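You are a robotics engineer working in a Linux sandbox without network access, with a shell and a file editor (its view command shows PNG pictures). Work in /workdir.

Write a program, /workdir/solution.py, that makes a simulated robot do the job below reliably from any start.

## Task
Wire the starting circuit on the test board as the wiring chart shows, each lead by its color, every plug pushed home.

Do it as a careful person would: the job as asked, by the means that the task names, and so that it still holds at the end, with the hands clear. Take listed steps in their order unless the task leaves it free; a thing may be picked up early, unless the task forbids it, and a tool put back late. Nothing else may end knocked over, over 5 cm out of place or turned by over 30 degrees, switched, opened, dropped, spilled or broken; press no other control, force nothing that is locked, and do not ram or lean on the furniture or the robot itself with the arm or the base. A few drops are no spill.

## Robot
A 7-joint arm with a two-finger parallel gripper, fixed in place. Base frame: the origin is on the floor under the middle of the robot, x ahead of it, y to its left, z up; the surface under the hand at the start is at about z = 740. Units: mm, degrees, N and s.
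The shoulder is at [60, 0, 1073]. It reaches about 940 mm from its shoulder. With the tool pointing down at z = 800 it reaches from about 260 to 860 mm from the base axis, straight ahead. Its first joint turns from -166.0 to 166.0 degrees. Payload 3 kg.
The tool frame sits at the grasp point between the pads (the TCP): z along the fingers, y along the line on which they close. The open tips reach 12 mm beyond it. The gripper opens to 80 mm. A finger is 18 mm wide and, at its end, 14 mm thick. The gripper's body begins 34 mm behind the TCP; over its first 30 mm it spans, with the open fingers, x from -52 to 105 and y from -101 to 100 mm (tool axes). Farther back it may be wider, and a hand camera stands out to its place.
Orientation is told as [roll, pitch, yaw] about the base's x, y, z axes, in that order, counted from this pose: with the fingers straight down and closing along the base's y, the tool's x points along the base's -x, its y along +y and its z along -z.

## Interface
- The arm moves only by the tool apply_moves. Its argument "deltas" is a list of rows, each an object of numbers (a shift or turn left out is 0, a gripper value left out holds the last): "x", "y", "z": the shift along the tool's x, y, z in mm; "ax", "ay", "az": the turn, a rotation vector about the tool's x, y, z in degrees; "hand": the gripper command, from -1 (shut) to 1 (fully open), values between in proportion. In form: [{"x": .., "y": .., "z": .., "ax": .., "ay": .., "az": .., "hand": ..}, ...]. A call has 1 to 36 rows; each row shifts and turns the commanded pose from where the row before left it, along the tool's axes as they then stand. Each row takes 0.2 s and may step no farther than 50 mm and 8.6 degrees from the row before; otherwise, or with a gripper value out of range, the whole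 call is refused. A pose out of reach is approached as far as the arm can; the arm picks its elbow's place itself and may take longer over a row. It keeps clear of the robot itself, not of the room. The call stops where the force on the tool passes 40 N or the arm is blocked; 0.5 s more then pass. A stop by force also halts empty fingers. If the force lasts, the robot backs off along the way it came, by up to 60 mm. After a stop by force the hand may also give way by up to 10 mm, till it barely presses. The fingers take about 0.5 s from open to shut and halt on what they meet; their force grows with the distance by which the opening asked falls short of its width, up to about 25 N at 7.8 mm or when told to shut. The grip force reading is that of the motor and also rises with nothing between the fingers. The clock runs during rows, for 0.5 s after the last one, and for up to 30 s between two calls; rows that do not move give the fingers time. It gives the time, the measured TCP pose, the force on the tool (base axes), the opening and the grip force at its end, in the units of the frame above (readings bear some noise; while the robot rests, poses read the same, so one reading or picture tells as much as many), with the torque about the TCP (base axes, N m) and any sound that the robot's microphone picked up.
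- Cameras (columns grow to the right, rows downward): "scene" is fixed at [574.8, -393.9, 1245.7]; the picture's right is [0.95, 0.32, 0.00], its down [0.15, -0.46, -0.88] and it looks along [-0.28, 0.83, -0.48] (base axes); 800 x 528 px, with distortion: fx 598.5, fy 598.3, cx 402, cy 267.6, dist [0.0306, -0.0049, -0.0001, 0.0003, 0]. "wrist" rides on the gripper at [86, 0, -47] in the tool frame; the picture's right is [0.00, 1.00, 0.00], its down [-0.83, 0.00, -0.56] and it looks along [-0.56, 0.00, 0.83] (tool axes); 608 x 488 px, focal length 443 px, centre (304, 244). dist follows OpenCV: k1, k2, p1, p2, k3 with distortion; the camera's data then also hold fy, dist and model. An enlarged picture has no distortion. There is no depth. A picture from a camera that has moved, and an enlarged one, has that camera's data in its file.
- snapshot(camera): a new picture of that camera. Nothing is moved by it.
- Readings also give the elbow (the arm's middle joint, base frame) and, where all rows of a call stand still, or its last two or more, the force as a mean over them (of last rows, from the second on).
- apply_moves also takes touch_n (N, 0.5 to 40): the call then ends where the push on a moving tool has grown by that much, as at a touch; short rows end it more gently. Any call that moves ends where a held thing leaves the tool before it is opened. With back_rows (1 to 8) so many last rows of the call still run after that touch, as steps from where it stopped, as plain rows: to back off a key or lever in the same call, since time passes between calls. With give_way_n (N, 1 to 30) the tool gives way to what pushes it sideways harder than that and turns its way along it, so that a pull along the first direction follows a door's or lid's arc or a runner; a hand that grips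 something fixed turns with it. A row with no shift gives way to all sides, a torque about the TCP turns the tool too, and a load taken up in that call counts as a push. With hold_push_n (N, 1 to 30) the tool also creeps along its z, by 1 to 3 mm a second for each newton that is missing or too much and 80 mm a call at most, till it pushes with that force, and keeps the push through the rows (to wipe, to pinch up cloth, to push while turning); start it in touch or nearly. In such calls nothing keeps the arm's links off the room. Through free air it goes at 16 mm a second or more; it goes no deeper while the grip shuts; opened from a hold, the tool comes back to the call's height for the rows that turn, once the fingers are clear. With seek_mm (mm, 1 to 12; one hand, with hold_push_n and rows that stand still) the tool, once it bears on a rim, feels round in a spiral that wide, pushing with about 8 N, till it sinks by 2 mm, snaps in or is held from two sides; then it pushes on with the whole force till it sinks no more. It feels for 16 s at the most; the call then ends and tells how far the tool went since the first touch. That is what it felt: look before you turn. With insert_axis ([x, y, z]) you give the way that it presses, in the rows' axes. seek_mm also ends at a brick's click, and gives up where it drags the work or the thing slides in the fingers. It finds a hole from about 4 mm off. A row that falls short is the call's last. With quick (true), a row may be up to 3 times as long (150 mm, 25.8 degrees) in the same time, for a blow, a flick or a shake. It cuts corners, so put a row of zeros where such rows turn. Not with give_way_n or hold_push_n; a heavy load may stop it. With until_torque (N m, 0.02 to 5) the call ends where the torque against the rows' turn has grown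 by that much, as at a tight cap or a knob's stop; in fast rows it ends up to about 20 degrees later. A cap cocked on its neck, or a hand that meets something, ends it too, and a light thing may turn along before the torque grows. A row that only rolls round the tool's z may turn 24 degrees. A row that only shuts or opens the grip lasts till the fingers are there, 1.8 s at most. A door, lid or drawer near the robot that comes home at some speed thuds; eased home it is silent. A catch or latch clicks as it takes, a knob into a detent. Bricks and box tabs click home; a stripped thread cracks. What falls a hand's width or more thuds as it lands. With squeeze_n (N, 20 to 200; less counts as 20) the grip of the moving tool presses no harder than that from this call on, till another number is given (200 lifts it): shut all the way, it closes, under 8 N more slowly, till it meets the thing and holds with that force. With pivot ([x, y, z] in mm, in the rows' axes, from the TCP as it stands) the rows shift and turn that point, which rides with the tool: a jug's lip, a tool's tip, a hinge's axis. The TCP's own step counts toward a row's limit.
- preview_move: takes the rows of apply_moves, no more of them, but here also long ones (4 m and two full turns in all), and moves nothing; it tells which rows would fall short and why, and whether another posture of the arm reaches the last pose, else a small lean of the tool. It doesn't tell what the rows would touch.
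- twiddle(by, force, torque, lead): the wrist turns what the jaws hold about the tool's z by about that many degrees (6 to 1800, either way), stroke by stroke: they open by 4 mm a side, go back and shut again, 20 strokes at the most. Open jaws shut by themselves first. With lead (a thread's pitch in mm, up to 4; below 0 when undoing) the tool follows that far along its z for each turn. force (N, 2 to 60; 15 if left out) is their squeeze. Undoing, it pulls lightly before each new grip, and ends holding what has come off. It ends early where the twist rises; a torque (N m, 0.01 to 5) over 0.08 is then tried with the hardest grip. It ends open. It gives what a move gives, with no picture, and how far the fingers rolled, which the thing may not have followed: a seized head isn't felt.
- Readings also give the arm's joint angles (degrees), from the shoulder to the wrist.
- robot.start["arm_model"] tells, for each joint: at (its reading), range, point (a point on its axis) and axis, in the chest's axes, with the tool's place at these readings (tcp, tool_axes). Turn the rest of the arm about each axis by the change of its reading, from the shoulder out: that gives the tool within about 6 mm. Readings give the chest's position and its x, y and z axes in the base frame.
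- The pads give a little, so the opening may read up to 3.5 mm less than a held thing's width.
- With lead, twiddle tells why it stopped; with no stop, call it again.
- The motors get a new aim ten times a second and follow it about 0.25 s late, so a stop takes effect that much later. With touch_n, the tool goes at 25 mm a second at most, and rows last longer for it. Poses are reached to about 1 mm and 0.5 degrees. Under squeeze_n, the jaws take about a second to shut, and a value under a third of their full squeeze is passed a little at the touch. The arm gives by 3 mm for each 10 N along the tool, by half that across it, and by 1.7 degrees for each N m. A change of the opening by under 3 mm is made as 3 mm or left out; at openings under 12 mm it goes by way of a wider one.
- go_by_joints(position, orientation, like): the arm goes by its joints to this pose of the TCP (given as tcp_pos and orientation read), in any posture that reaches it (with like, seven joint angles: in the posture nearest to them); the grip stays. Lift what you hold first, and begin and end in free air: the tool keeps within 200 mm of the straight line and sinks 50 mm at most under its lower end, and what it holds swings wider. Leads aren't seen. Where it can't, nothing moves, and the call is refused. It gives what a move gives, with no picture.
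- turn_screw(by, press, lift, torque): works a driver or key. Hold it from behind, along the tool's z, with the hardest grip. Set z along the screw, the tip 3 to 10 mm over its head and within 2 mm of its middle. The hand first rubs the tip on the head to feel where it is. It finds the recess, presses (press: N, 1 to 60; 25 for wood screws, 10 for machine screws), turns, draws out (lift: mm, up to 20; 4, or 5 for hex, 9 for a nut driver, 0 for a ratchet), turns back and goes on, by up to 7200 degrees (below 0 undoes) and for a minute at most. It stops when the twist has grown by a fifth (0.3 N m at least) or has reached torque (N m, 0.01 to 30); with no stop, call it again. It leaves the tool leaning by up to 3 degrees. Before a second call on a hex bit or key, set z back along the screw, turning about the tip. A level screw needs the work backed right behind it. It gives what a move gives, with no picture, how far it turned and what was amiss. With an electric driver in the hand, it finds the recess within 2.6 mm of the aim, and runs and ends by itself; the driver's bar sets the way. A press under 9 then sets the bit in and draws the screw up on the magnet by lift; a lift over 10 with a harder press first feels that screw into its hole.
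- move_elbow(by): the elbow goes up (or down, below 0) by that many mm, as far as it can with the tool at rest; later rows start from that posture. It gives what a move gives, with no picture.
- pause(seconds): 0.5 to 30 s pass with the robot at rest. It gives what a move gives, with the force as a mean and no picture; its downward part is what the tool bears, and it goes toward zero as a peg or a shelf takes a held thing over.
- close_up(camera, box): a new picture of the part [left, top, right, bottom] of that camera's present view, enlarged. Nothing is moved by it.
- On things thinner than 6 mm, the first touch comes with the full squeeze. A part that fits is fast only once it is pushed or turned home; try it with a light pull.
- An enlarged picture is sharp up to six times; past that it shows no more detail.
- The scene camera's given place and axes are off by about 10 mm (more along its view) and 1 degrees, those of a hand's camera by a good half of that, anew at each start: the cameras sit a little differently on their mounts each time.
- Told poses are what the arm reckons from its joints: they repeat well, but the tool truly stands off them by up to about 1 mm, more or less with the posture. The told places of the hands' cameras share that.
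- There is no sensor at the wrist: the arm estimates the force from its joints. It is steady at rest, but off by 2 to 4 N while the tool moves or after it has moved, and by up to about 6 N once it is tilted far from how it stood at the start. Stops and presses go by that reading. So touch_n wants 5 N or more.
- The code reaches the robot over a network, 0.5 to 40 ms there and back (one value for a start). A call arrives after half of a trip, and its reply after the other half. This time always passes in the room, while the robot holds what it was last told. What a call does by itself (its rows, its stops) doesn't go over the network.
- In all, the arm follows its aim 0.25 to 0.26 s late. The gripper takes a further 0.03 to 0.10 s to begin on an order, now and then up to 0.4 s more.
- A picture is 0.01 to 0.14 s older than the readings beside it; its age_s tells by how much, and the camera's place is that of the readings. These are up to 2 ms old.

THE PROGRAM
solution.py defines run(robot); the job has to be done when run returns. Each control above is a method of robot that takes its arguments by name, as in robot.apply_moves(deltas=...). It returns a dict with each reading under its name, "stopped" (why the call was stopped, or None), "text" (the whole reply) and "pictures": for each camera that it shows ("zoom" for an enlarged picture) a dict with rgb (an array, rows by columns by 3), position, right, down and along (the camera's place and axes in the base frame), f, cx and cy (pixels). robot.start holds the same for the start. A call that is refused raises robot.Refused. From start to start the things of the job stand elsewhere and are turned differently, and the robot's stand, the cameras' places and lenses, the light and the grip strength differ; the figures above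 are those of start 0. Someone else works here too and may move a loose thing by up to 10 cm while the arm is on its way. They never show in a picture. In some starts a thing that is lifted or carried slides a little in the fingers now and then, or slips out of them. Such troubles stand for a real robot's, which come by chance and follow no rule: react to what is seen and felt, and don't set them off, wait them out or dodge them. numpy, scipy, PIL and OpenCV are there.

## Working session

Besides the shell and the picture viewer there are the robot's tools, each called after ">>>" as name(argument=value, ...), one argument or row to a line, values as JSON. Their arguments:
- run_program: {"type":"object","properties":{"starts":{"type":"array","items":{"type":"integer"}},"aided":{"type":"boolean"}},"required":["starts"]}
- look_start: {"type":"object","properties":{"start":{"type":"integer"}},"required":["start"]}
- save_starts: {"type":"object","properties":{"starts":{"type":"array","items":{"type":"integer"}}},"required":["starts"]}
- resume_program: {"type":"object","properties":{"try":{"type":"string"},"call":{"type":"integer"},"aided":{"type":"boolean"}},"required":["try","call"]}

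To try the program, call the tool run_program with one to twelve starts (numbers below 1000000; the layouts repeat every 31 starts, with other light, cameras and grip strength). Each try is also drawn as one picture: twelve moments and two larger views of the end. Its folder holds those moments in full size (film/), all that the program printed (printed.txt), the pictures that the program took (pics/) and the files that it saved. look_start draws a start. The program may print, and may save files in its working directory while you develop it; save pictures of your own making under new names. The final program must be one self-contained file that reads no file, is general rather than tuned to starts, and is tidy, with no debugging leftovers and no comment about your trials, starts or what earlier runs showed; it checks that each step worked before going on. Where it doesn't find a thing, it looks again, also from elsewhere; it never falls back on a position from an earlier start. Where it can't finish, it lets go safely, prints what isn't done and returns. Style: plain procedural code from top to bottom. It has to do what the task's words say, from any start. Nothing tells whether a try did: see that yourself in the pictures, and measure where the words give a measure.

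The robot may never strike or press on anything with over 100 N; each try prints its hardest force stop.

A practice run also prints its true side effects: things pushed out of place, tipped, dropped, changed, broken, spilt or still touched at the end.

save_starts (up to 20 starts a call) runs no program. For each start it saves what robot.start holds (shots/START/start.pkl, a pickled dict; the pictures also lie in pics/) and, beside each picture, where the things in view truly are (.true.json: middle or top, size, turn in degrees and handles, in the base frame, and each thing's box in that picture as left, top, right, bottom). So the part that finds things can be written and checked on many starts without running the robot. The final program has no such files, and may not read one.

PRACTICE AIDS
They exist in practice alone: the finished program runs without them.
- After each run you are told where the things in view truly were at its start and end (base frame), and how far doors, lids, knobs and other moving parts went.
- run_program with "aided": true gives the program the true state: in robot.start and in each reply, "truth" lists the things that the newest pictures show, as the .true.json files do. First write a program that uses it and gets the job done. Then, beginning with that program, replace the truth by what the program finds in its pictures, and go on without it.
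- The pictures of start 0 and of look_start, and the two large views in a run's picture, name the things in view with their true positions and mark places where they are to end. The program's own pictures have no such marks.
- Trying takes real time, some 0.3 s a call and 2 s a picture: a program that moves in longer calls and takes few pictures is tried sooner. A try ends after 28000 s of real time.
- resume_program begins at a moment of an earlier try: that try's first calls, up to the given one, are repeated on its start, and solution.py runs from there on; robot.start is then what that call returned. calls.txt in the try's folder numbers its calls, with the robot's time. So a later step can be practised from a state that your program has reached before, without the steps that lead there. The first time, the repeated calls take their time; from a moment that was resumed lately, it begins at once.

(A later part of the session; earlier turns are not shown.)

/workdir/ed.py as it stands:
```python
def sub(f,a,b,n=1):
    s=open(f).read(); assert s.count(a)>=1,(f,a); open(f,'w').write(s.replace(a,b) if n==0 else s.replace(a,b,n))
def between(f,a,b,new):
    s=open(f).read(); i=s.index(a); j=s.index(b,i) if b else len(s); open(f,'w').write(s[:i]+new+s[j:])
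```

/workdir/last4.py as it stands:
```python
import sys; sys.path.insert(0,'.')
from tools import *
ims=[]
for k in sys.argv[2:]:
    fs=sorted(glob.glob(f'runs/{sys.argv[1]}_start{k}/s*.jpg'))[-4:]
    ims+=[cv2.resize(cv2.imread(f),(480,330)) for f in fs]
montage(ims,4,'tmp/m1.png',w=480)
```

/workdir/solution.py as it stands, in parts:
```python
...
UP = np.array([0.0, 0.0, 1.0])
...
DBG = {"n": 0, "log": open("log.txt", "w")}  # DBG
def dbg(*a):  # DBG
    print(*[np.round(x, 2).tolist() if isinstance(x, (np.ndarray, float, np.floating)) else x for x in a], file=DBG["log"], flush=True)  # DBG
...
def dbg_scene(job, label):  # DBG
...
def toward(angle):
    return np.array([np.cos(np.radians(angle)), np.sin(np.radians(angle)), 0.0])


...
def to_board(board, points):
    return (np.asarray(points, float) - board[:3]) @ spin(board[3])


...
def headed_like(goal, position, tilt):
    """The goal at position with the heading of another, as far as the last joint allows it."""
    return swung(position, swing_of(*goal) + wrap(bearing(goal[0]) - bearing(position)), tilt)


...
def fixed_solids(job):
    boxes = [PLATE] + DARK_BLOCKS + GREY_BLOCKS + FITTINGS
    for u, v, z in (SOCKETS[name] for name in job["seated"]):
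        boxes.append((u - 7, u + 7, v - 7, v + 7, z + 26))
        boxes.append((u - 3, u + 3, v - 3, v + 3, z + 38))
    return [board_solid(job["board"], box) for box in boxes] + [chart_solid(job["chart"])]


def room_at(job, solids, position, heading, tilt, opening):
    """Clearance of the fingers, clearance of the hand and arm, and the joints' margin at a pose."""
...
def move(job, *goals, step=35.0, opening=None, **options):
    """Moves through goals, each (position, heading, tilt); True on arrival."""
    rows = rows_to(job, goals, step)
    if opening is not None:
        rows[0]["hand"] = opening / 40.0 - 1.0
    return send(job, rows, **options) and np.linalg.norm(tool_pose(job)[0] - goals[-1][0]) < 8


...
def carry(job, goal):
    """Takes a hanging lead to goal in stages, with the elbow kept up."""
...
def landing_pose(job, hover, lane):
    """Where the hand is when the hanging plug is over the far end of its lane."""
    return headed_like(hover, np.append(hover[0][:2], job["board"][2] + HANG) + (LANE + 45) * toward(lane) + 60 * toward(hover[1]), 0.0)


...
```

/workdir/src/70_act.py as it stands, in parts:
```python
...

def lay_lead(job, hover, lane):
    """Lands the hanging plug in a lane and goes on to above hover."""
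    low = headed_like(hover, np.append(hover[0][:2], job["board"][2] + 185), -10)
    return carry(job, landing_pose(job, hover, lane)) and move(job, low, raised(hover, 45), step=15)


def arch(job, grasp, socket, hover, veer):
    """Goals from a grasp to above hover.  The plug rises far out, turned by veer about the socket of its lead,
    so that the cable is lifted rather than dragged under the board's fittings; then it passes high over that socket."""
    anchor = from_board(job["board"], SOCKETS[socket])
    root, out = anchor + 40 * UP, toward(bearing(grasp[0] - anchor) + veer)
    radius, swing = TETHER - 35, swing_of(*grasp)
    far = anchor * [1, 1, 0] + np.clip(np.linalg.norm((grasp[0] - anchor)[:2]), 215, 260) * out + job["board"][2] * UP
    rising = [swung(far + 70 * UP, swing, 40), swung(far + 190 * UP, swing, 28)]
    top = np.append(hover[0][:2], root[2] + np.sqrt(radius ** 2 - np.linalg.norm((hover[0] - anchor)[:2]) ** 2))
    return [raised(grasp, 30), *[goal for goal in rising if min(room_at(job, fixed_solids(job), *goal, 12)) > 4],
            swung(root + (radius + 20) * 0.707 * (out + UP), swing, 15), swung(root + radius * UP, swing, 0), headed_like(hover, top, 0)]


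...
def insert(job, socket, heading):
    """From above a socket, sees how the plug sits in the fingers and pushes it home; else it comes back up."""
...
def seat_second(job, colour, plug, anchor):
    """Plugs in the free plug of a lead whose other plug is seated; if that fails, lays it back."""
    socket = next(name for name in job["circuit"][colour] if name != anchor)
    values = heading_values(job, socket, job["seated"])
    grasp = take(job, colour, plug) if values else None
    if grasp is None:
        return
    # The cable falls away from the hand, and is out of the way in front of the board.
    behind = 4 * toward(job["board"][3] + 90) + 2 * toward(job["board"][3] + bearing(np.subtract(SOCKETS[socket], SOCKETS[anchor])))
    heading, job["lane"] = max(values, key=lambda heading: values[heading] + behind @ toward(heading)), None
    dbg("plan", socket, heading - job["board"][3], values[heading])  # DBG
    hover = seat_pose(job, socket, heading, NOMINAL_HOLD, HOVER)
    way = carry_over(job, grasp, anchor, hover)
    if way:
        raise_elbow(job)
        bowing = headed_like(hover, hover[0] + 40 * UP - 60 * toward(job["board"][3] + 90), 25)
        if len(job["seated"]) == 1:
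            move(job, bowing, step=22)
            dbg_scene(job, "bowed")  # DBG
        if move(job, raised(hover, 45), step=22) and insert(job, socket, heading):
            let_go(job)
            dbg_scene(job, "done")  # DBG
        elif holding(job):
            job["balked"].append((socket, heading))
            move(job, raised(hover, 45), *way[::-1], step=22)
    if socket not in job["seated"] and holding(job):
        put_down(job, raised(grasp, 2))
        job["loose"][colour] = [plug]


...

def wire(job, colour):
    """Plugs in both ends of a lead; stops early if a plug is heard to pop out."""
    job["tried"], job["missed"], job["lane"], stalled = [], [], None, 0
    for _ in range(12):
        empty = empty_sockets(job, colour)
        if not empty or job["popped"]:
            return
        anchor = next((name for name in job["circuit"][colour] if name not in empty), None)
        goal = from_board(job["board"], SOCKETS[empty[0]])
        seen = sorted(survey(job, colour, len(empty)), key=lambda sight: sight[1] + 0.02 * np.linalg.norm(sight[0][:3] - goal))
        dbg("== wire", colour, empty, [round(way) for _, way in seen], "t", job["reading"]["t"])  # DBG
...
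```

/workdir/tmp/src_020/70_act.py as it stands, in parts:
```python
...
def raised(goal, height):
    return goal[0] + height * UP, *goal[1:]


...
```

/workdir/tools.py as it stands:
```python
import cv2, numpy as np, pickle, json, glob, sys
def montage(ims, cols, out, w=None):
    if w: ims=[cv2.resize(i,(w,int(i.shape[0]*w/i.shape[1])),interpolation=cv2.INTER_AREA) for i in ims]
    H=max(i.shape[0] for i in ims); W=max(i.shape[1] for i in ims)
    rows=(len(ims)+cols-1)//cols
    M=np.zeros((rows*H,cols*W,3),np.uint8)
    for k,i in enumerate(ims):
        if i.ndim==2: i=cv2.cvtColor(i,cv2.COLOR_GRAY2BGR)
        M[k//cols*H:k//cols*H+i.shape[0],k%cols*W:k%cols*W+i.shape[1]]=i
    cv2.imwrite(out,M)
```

View /workdir/tmp/m1.png

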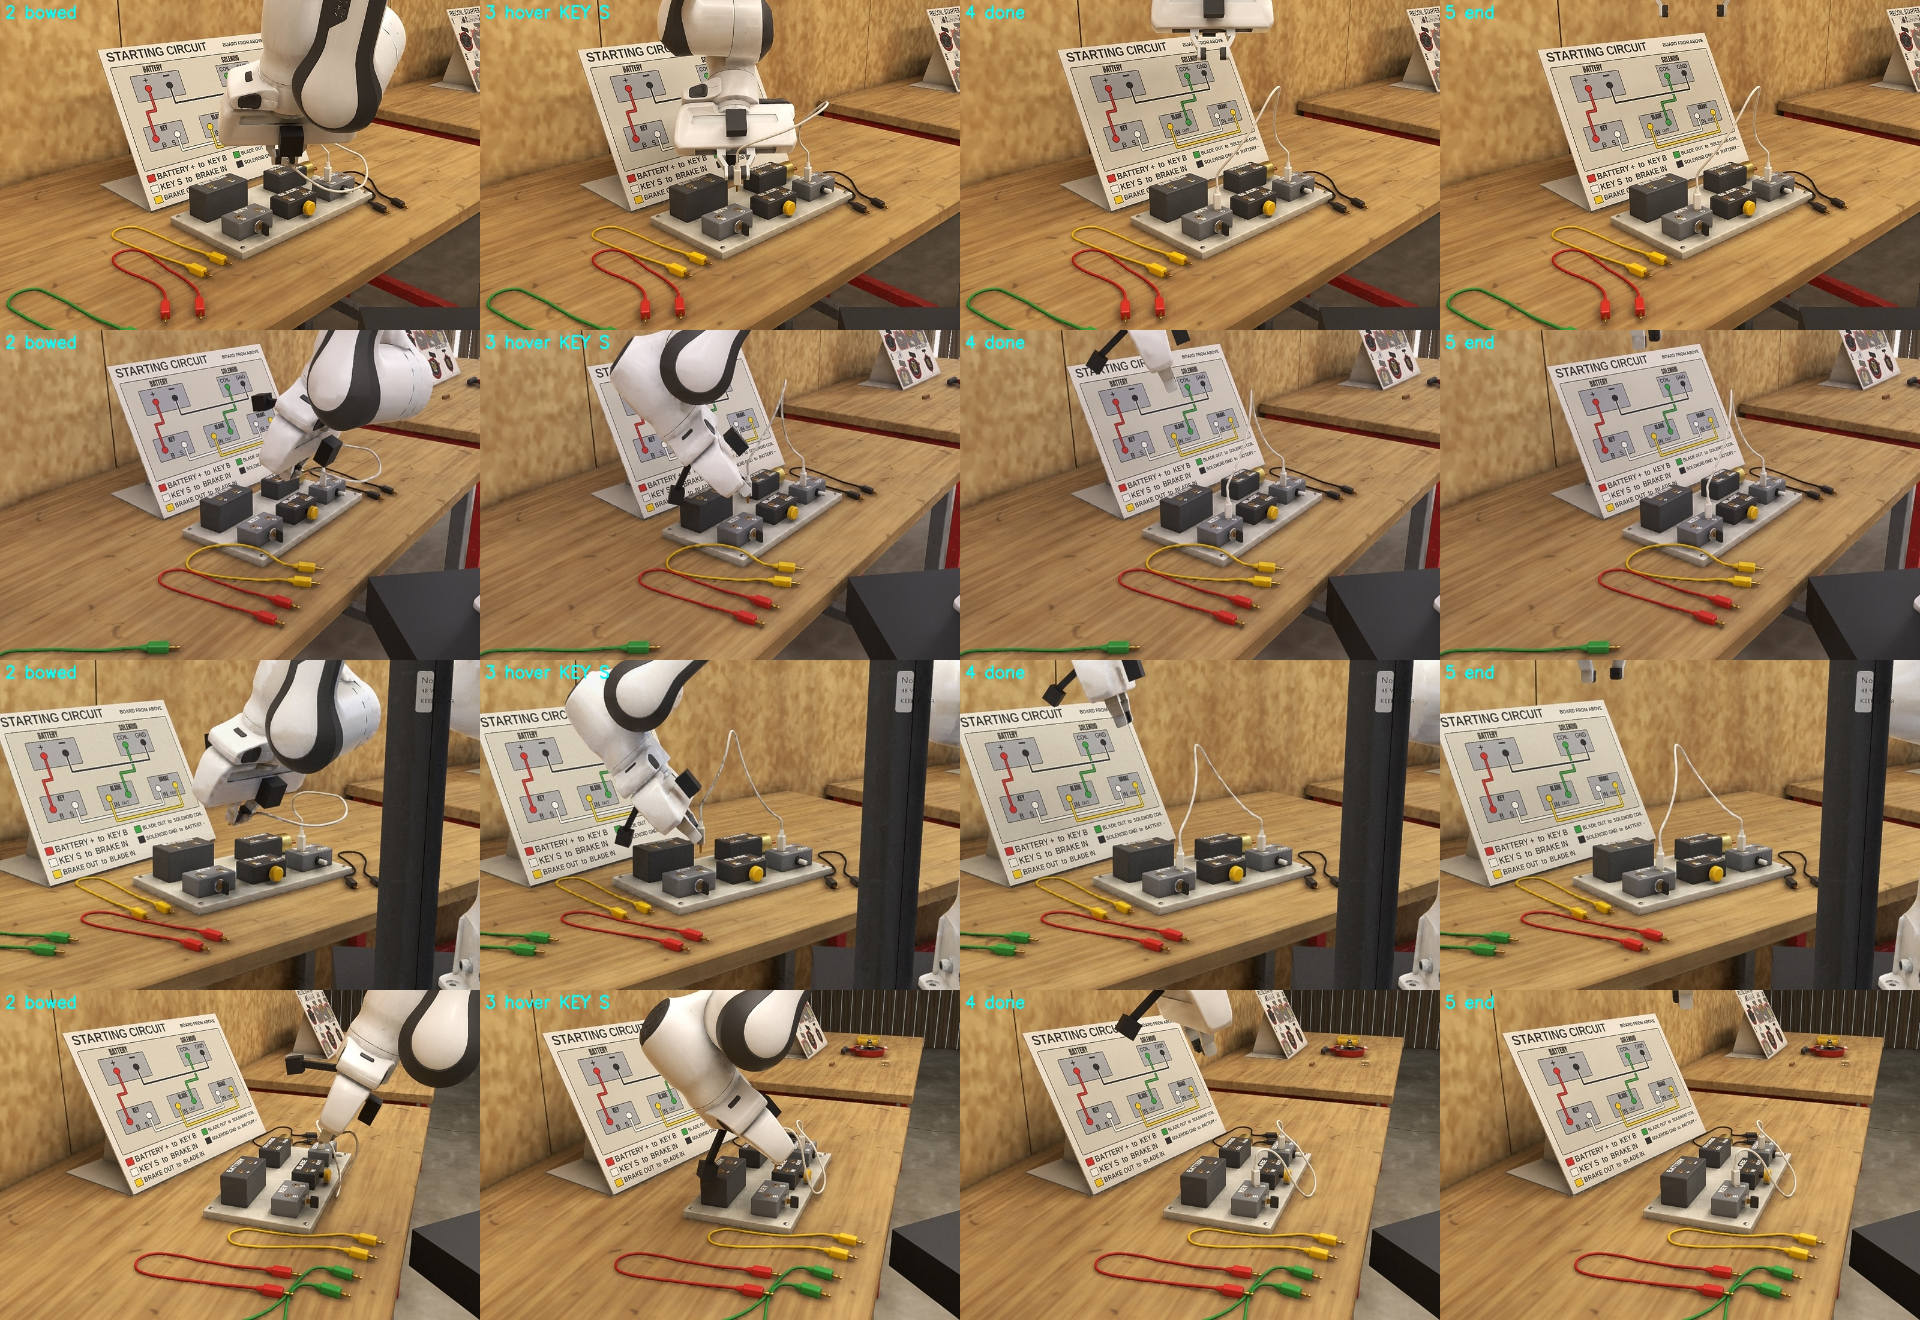

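```bash
cd /workdir && cat > tmp/e1.py <<'EOF'
import sys; sys.path.insert(0,'.')
from ed import *
sub('src/70_act.py','''        bowing = headed_like(hover, hover[0] + 40 * UP - 60 * toward(job["board"][3] + 90), 25)
        if len(job["seated"]) == 1:
            move(job, bowing, step=22)
            dbg_scene(job, "bowed")  # DBG
''','')
between('src/70_act.py','def lay_lead(job, hover, lane):','def arch(','''def lay_lead(job, hover, lane):
    """Lands the hanging plug in a lane and goes on to above hover.  The hand comes down on its camera side
    of the socket if there is room, so that it pushes a cable that arches over the socket to its other side."""
    ways = ([headed_like(hover, np.append(hover[0][:2], job["board"][2] + 200) + back * toward(hover[1]), -10),
             headed_like(hover, hover[0] + 45 * UP + back * toward(hover[1]), -30)] for back in (60, 40, 20, 0))
    way = next((way for way in ways if min(min(room_at(job, fixed_solids(job), *goal, 12)) for goal in way) > 8), [])
    dbg("way", [to_board(job["board"], goal[0]).round().tolist() for goal in way])  # DBG
    return carry(job, landing_pose(job, hover, lane)) and move(job, *way, raised(hover, 45), step=15)


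''')
EOF
python tmp/e1.py; cat src/*.py > solution.py; python - <<'EOF'
s=open('/workdir/solution.py').read()
s=s.replace("            wire(job, colour)\n","            wire(job, colour)\n            if colour == 'green': return []\n")
open('/workdir/solution.py','w').write(s)
EOF
```

```text
(no output)
```

>>> run_program(
  starts=[23,26,28],
)

```text
start 23: the program ran to its end; ended at 483 s after 306 calls; force stops 0; side effects: none; picture: runs/040_start23/film.png
truly, at the start (base frame, mm): red jumper lead middle [251.0, 503.0, 743.0]; red bullet plug middle [142.0, 466.0, 746.0], turned -81.0 degrees; red bullet plug middle [149.0, 423.0, 746.0], turned -81.0 degrees; white jumper lead middle [818.0, 154.0, 743.0]; white bullet plug middle [728.0, 64.0, 746.0], turned -35.0 degrees; white bullet plug middle [764.0, 39.0, 746.0], turned -35.0 degrees; yellow jumper lead middle [339.0, 518.0, 743.0]; yellow bullet plug middle [245.0, 431.0, 746.0], turned -38.0 degrees; yellow bullet plug middle [280.0, 404.0, 746.0], turned -38.0 degrees; green jumper lead middle [143.0, 606.0, 743.0]; green bullet plug middle [54.0, 514.0, 746.0], turned -34.0 degrees; green bullet plug middle [90.0, 490.0, 746.0], turned -34.0 degrees; black jumper lead middle [597.0, 136.0, 743.0]; black bullet plug middle [471.0, 126.0, 746.0], turned -59.0 degrees; black bullet plug middle [494.0, 88.0, 746.0], turned -59.0 degrees; wiring chart middle [676.0, 456.0, 873.0], turned -47.0 degrees
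truly, at the end (base frame, mm): red jumper lead middle [251.0, 503.0, 743.0]; red bullet plug middle [142.0, 466.0, 746.0], turned -81.0 degrees; red bullet plug middle [149.0, 423.0, 746.0], turned -81.0 degrees; white jumper lead middle [478.0, 322.0, 808.0]; white bullet plug middle [378.0, 351.0, 791.0], turned -83.0 degrees; white bullet plug middle [507.0, 223.0, 791.0], turned -25.0 degrees; yellow jumper lead middle [339.0, 518.0, 743.0]; yellow bullet plug middle [245.0, 431.0, 746.0], turned -38.0 degrees; yellow bullet plug middle [280.0, 404.0, 746.0], turned -38.0 degrees; green jumper lead middle [468.0, 267.0, 802.0]; green bullet plug middle [458.0, 272.0, 791.0], turned -35.0 degrees; green bullet plug middle [544.0, 312.0, 797.0], turned 81.0 degrees; black jumper lead middle [596.0, 136.0, 743.0]; black bullet plug middle [471.0, 126.0, 746.0], turned -59.0 degrees; black bullet plug middle [493.0, 89.0, 746.0], turned -55.0 degrees; wiring chart middle [676.0, 456.0, 873.0], turned -47.0 degrees
Not done. Empty sockets: BLADE IN, BRAKE OUT, KEY B, BATTERY +, SOLENOID GND, BATTERY - - plugs that may not be home: none

start 26: the program ran to its end; ended at 375 s after 233 calls; force stops 0; side effects: none; picture: runs/040_start26/film.png
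truly, at the start (base frame, mm): red jumper lead middle [166.0, 466.0, 743.0]; red bullet plug middle [70.0, 382.0, 746.0], turned -39.0 degrees; red bullet plug middle [105.0, 355.0, 746.0], turned -39.0 degrees; white jumper lead middle [563.0, 84.0, 743.0]; white bullet plug middle [475.0, -9.0, 746.0], turned -33.0 degrees; white bullet plug middle [512.0, -33.0, 746.0], turned -34.0 degrees; yellow jumper lead middle [227.0, 419.0, 748.0]; yellow bullet plug middle [156.0, 314.0, 746.0], turned -21.0 degrees; yellow bullet plug middle [197.0, 299.0, 746.0], turned -21.0 degrees; green jumper lead middle [26.0, 654.0, 743.0]; green bullet plug middle [-12.0, 532.0, 746.0], turned -7.0 degrees; green bullet plug middle [32.0, 527.0, 746.0], turned -7.0 degrees; black jumper lead middle [578.0, 149.0, 744.0]; black bullet plug middle [459.0, 102.0, 746.0], turned -59.0 degrees; black bullet plug middle [482.0, 65.0, 746.0], turned -59.0 degrees; wiring chart middle [625.0, 432.0, 873.0], turned -52.0 degrees
truly, at the end (base frame, mm): red jumper lead middle [166.0, 466.0, 743.0]; red bullet plug middle [70.0, 382.0, 746.0], turned -39.0 degrees; red bullet plug middle [105.0, 355.0, 746.0], turned -39.0 degrees; white jumper lead middle [397.0, 304.0, 861.0]; white bullet plug middle [308.0, 351.0, 791.0], turned 0.0 degrees; white bullet plug middle [436.0, 223.0, 791.0], turned -24.0 degrees; yellow jumper lead middle [227.0, 419.0, 748.0]; yellow bullet plug middle [156.0, 314.0, 746.0], turned -21.0 degrees; yellow bullet plug middle [197.0, 299.0, 746.0], turned -21.0 degrees; green jumper lead middle [403.0, 265.0, 805.0]; green bullet plug middle [387.0, 272.0, 791.0], turned -35.0 degrees; green bullet plug middle [474.0, 312.0, 797.0], turned 76.0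 degrees; black jumper lead middle [578.0, 148.0, 743.0]; black bullet plug middle [459.0, 102.0, 746.0], turned -58.0 degrees; black bullet plug middle [482.0, 65.0, 746.0], turned -61.0 degrees; wiring chart middle [625.0, 432.0, 873.0], turned -52.0 degrees
Not done. Empty sockets: BLADE IN, BRAKE OUT, KEY B, BATTERY +, SOLENOID GND, BATTERY - - plugs that may not be home: none

start 28: the program ran to its end; ended at 469 s after 292 calls; force stops 0; side effects: none; picture: runs/040_start28/film.png
truly, at the start (base frame, mm): red jumper lead middle [197.0, 497.0, 743.0]; red bullet plug middle [125.0, 395.0, 746.0], turned -31.0 degrees; red bullet plug middle [163.0, 373.0, 746.0], turned -31.0 degrees; white jumper lead middle [762.0, 227.0, 743.0]; white bullet plug middle [665.0, 145.0, 746.0], turned -40.0 degrees; white bullet plug middle [699.0, 117.0, 746.0], turned -40.0 degrees; yellow jumper lead middle [335.0, 564.0, 743.0]; yellow bullet plug middle [230.0, 492.0, 746.0], turned -45.0 degrees; yellow bullet plug middle [261.0, 460.0, 746.0], turned -45.0 degrees; green jumper lead middle [122.0, 707.0, 743.0]; green bullet plug middle [83.0, 585.0, 746.0], turned -8.0 degrees; green bullet plug middle [127.0, 579.0, 746.0], turned -8.0 degrees; black jumper lead middle [550.0, 159.0, 743.0]; black bullet plug middle [422.0, 172.0, 746.0], turned -73.0 degrees; black bullet plug middle [435.0, 130.0, 746.0], turned -73.0 degrees
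truly, at the end (base frame, mm): red jumper lead middle [198.0, 497.0, 743.0]; red bullet plug middle [125.0, 395.0, 746.0], turned -31.0 degrees; red bullet plug middle [163.0, 373.0, 746.0], turned -31.0 degrees; white jumper lead middle [440.0, 331.0, 849.0]; white bullet plug middle [343.0, 387.0, 791.0], turned 0.0 degrees; white bullet plug middle [472.0, 258.0, 791.0], turned -115.0 degrees; yellow jumper lead middle [335.0, 564.0, 743.0]; yellow bullet plug middle [230.0, 492.0, 746.0], turned -45.0 degrees; yellow bullet plug middle [261.0, 460.0, 746.0], turned -45.0 degrees; green jumper lead middle [427.0, 292.0, 808.0]; green bullet plug middle [509.0, 348.0, 797.0], turned 126.0 degrees; green bullet plug middle [422.0, 308.0, 791.0], turned -35.0 degrees; black jumper lead middle [550.0, 159.0, 743.0]; black bullet plug middle [422.0, 172.0, 746.0], turned -73.0 degrees; black bullet plug middle [435.0, 130.0, 746.0], turned -73.0 degrees; wiring chart middle [570.0, 627.0, 873.0], turned -35.0 degrees
Not done. Empty sockets: BLADE IN, BRAKE OUT, KEY B, BATTERY +, SOLENOID GND, BATTERY - - plugs that may not be home: none
```

```bash
cd /workdir && python res.py 040 | cut -c1-70; grep -h "^way" runs/040*/log.txt; python last4.py 040 23 26 28
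```

```text
 23  WA W!+0 W!+1[F][hook] G!+0 GNU[pop]!+0 G!+0 UT, KEY B, BATTERY +,
 26  W!+1 W!+1 G!+-0 G!+0 UT, KEY B, BATTERY +, SOLENOID GND, BATTERY 
 28  WA W!+0 W!+1 GA G!+0 G!+1 UT, KEY B, BATTERY +, SOLENOID GND, BAT
way [[115.0, -110.0, 200.0], [115.0, -110.0, 148.0]]
way [[9.0, 23.0, 200.0], [9.0, 23.0, 148.0]]
way [[111.0, 85.0, 200.0], [111.0, 85.0, 154.0]]
way [[115.0, -110.0, 200.0], [115.0, -110.0, 148.0]]
way [[114.0, 80.0, 200.0], [114.0, 80.0, 154.0]]
way [[115.0, -110.0, 200.0], [115.0, -110.0, 148.0]]
way [[66.0, 113.0, 200.0], [66.0, 113.0, 154.0]]
```

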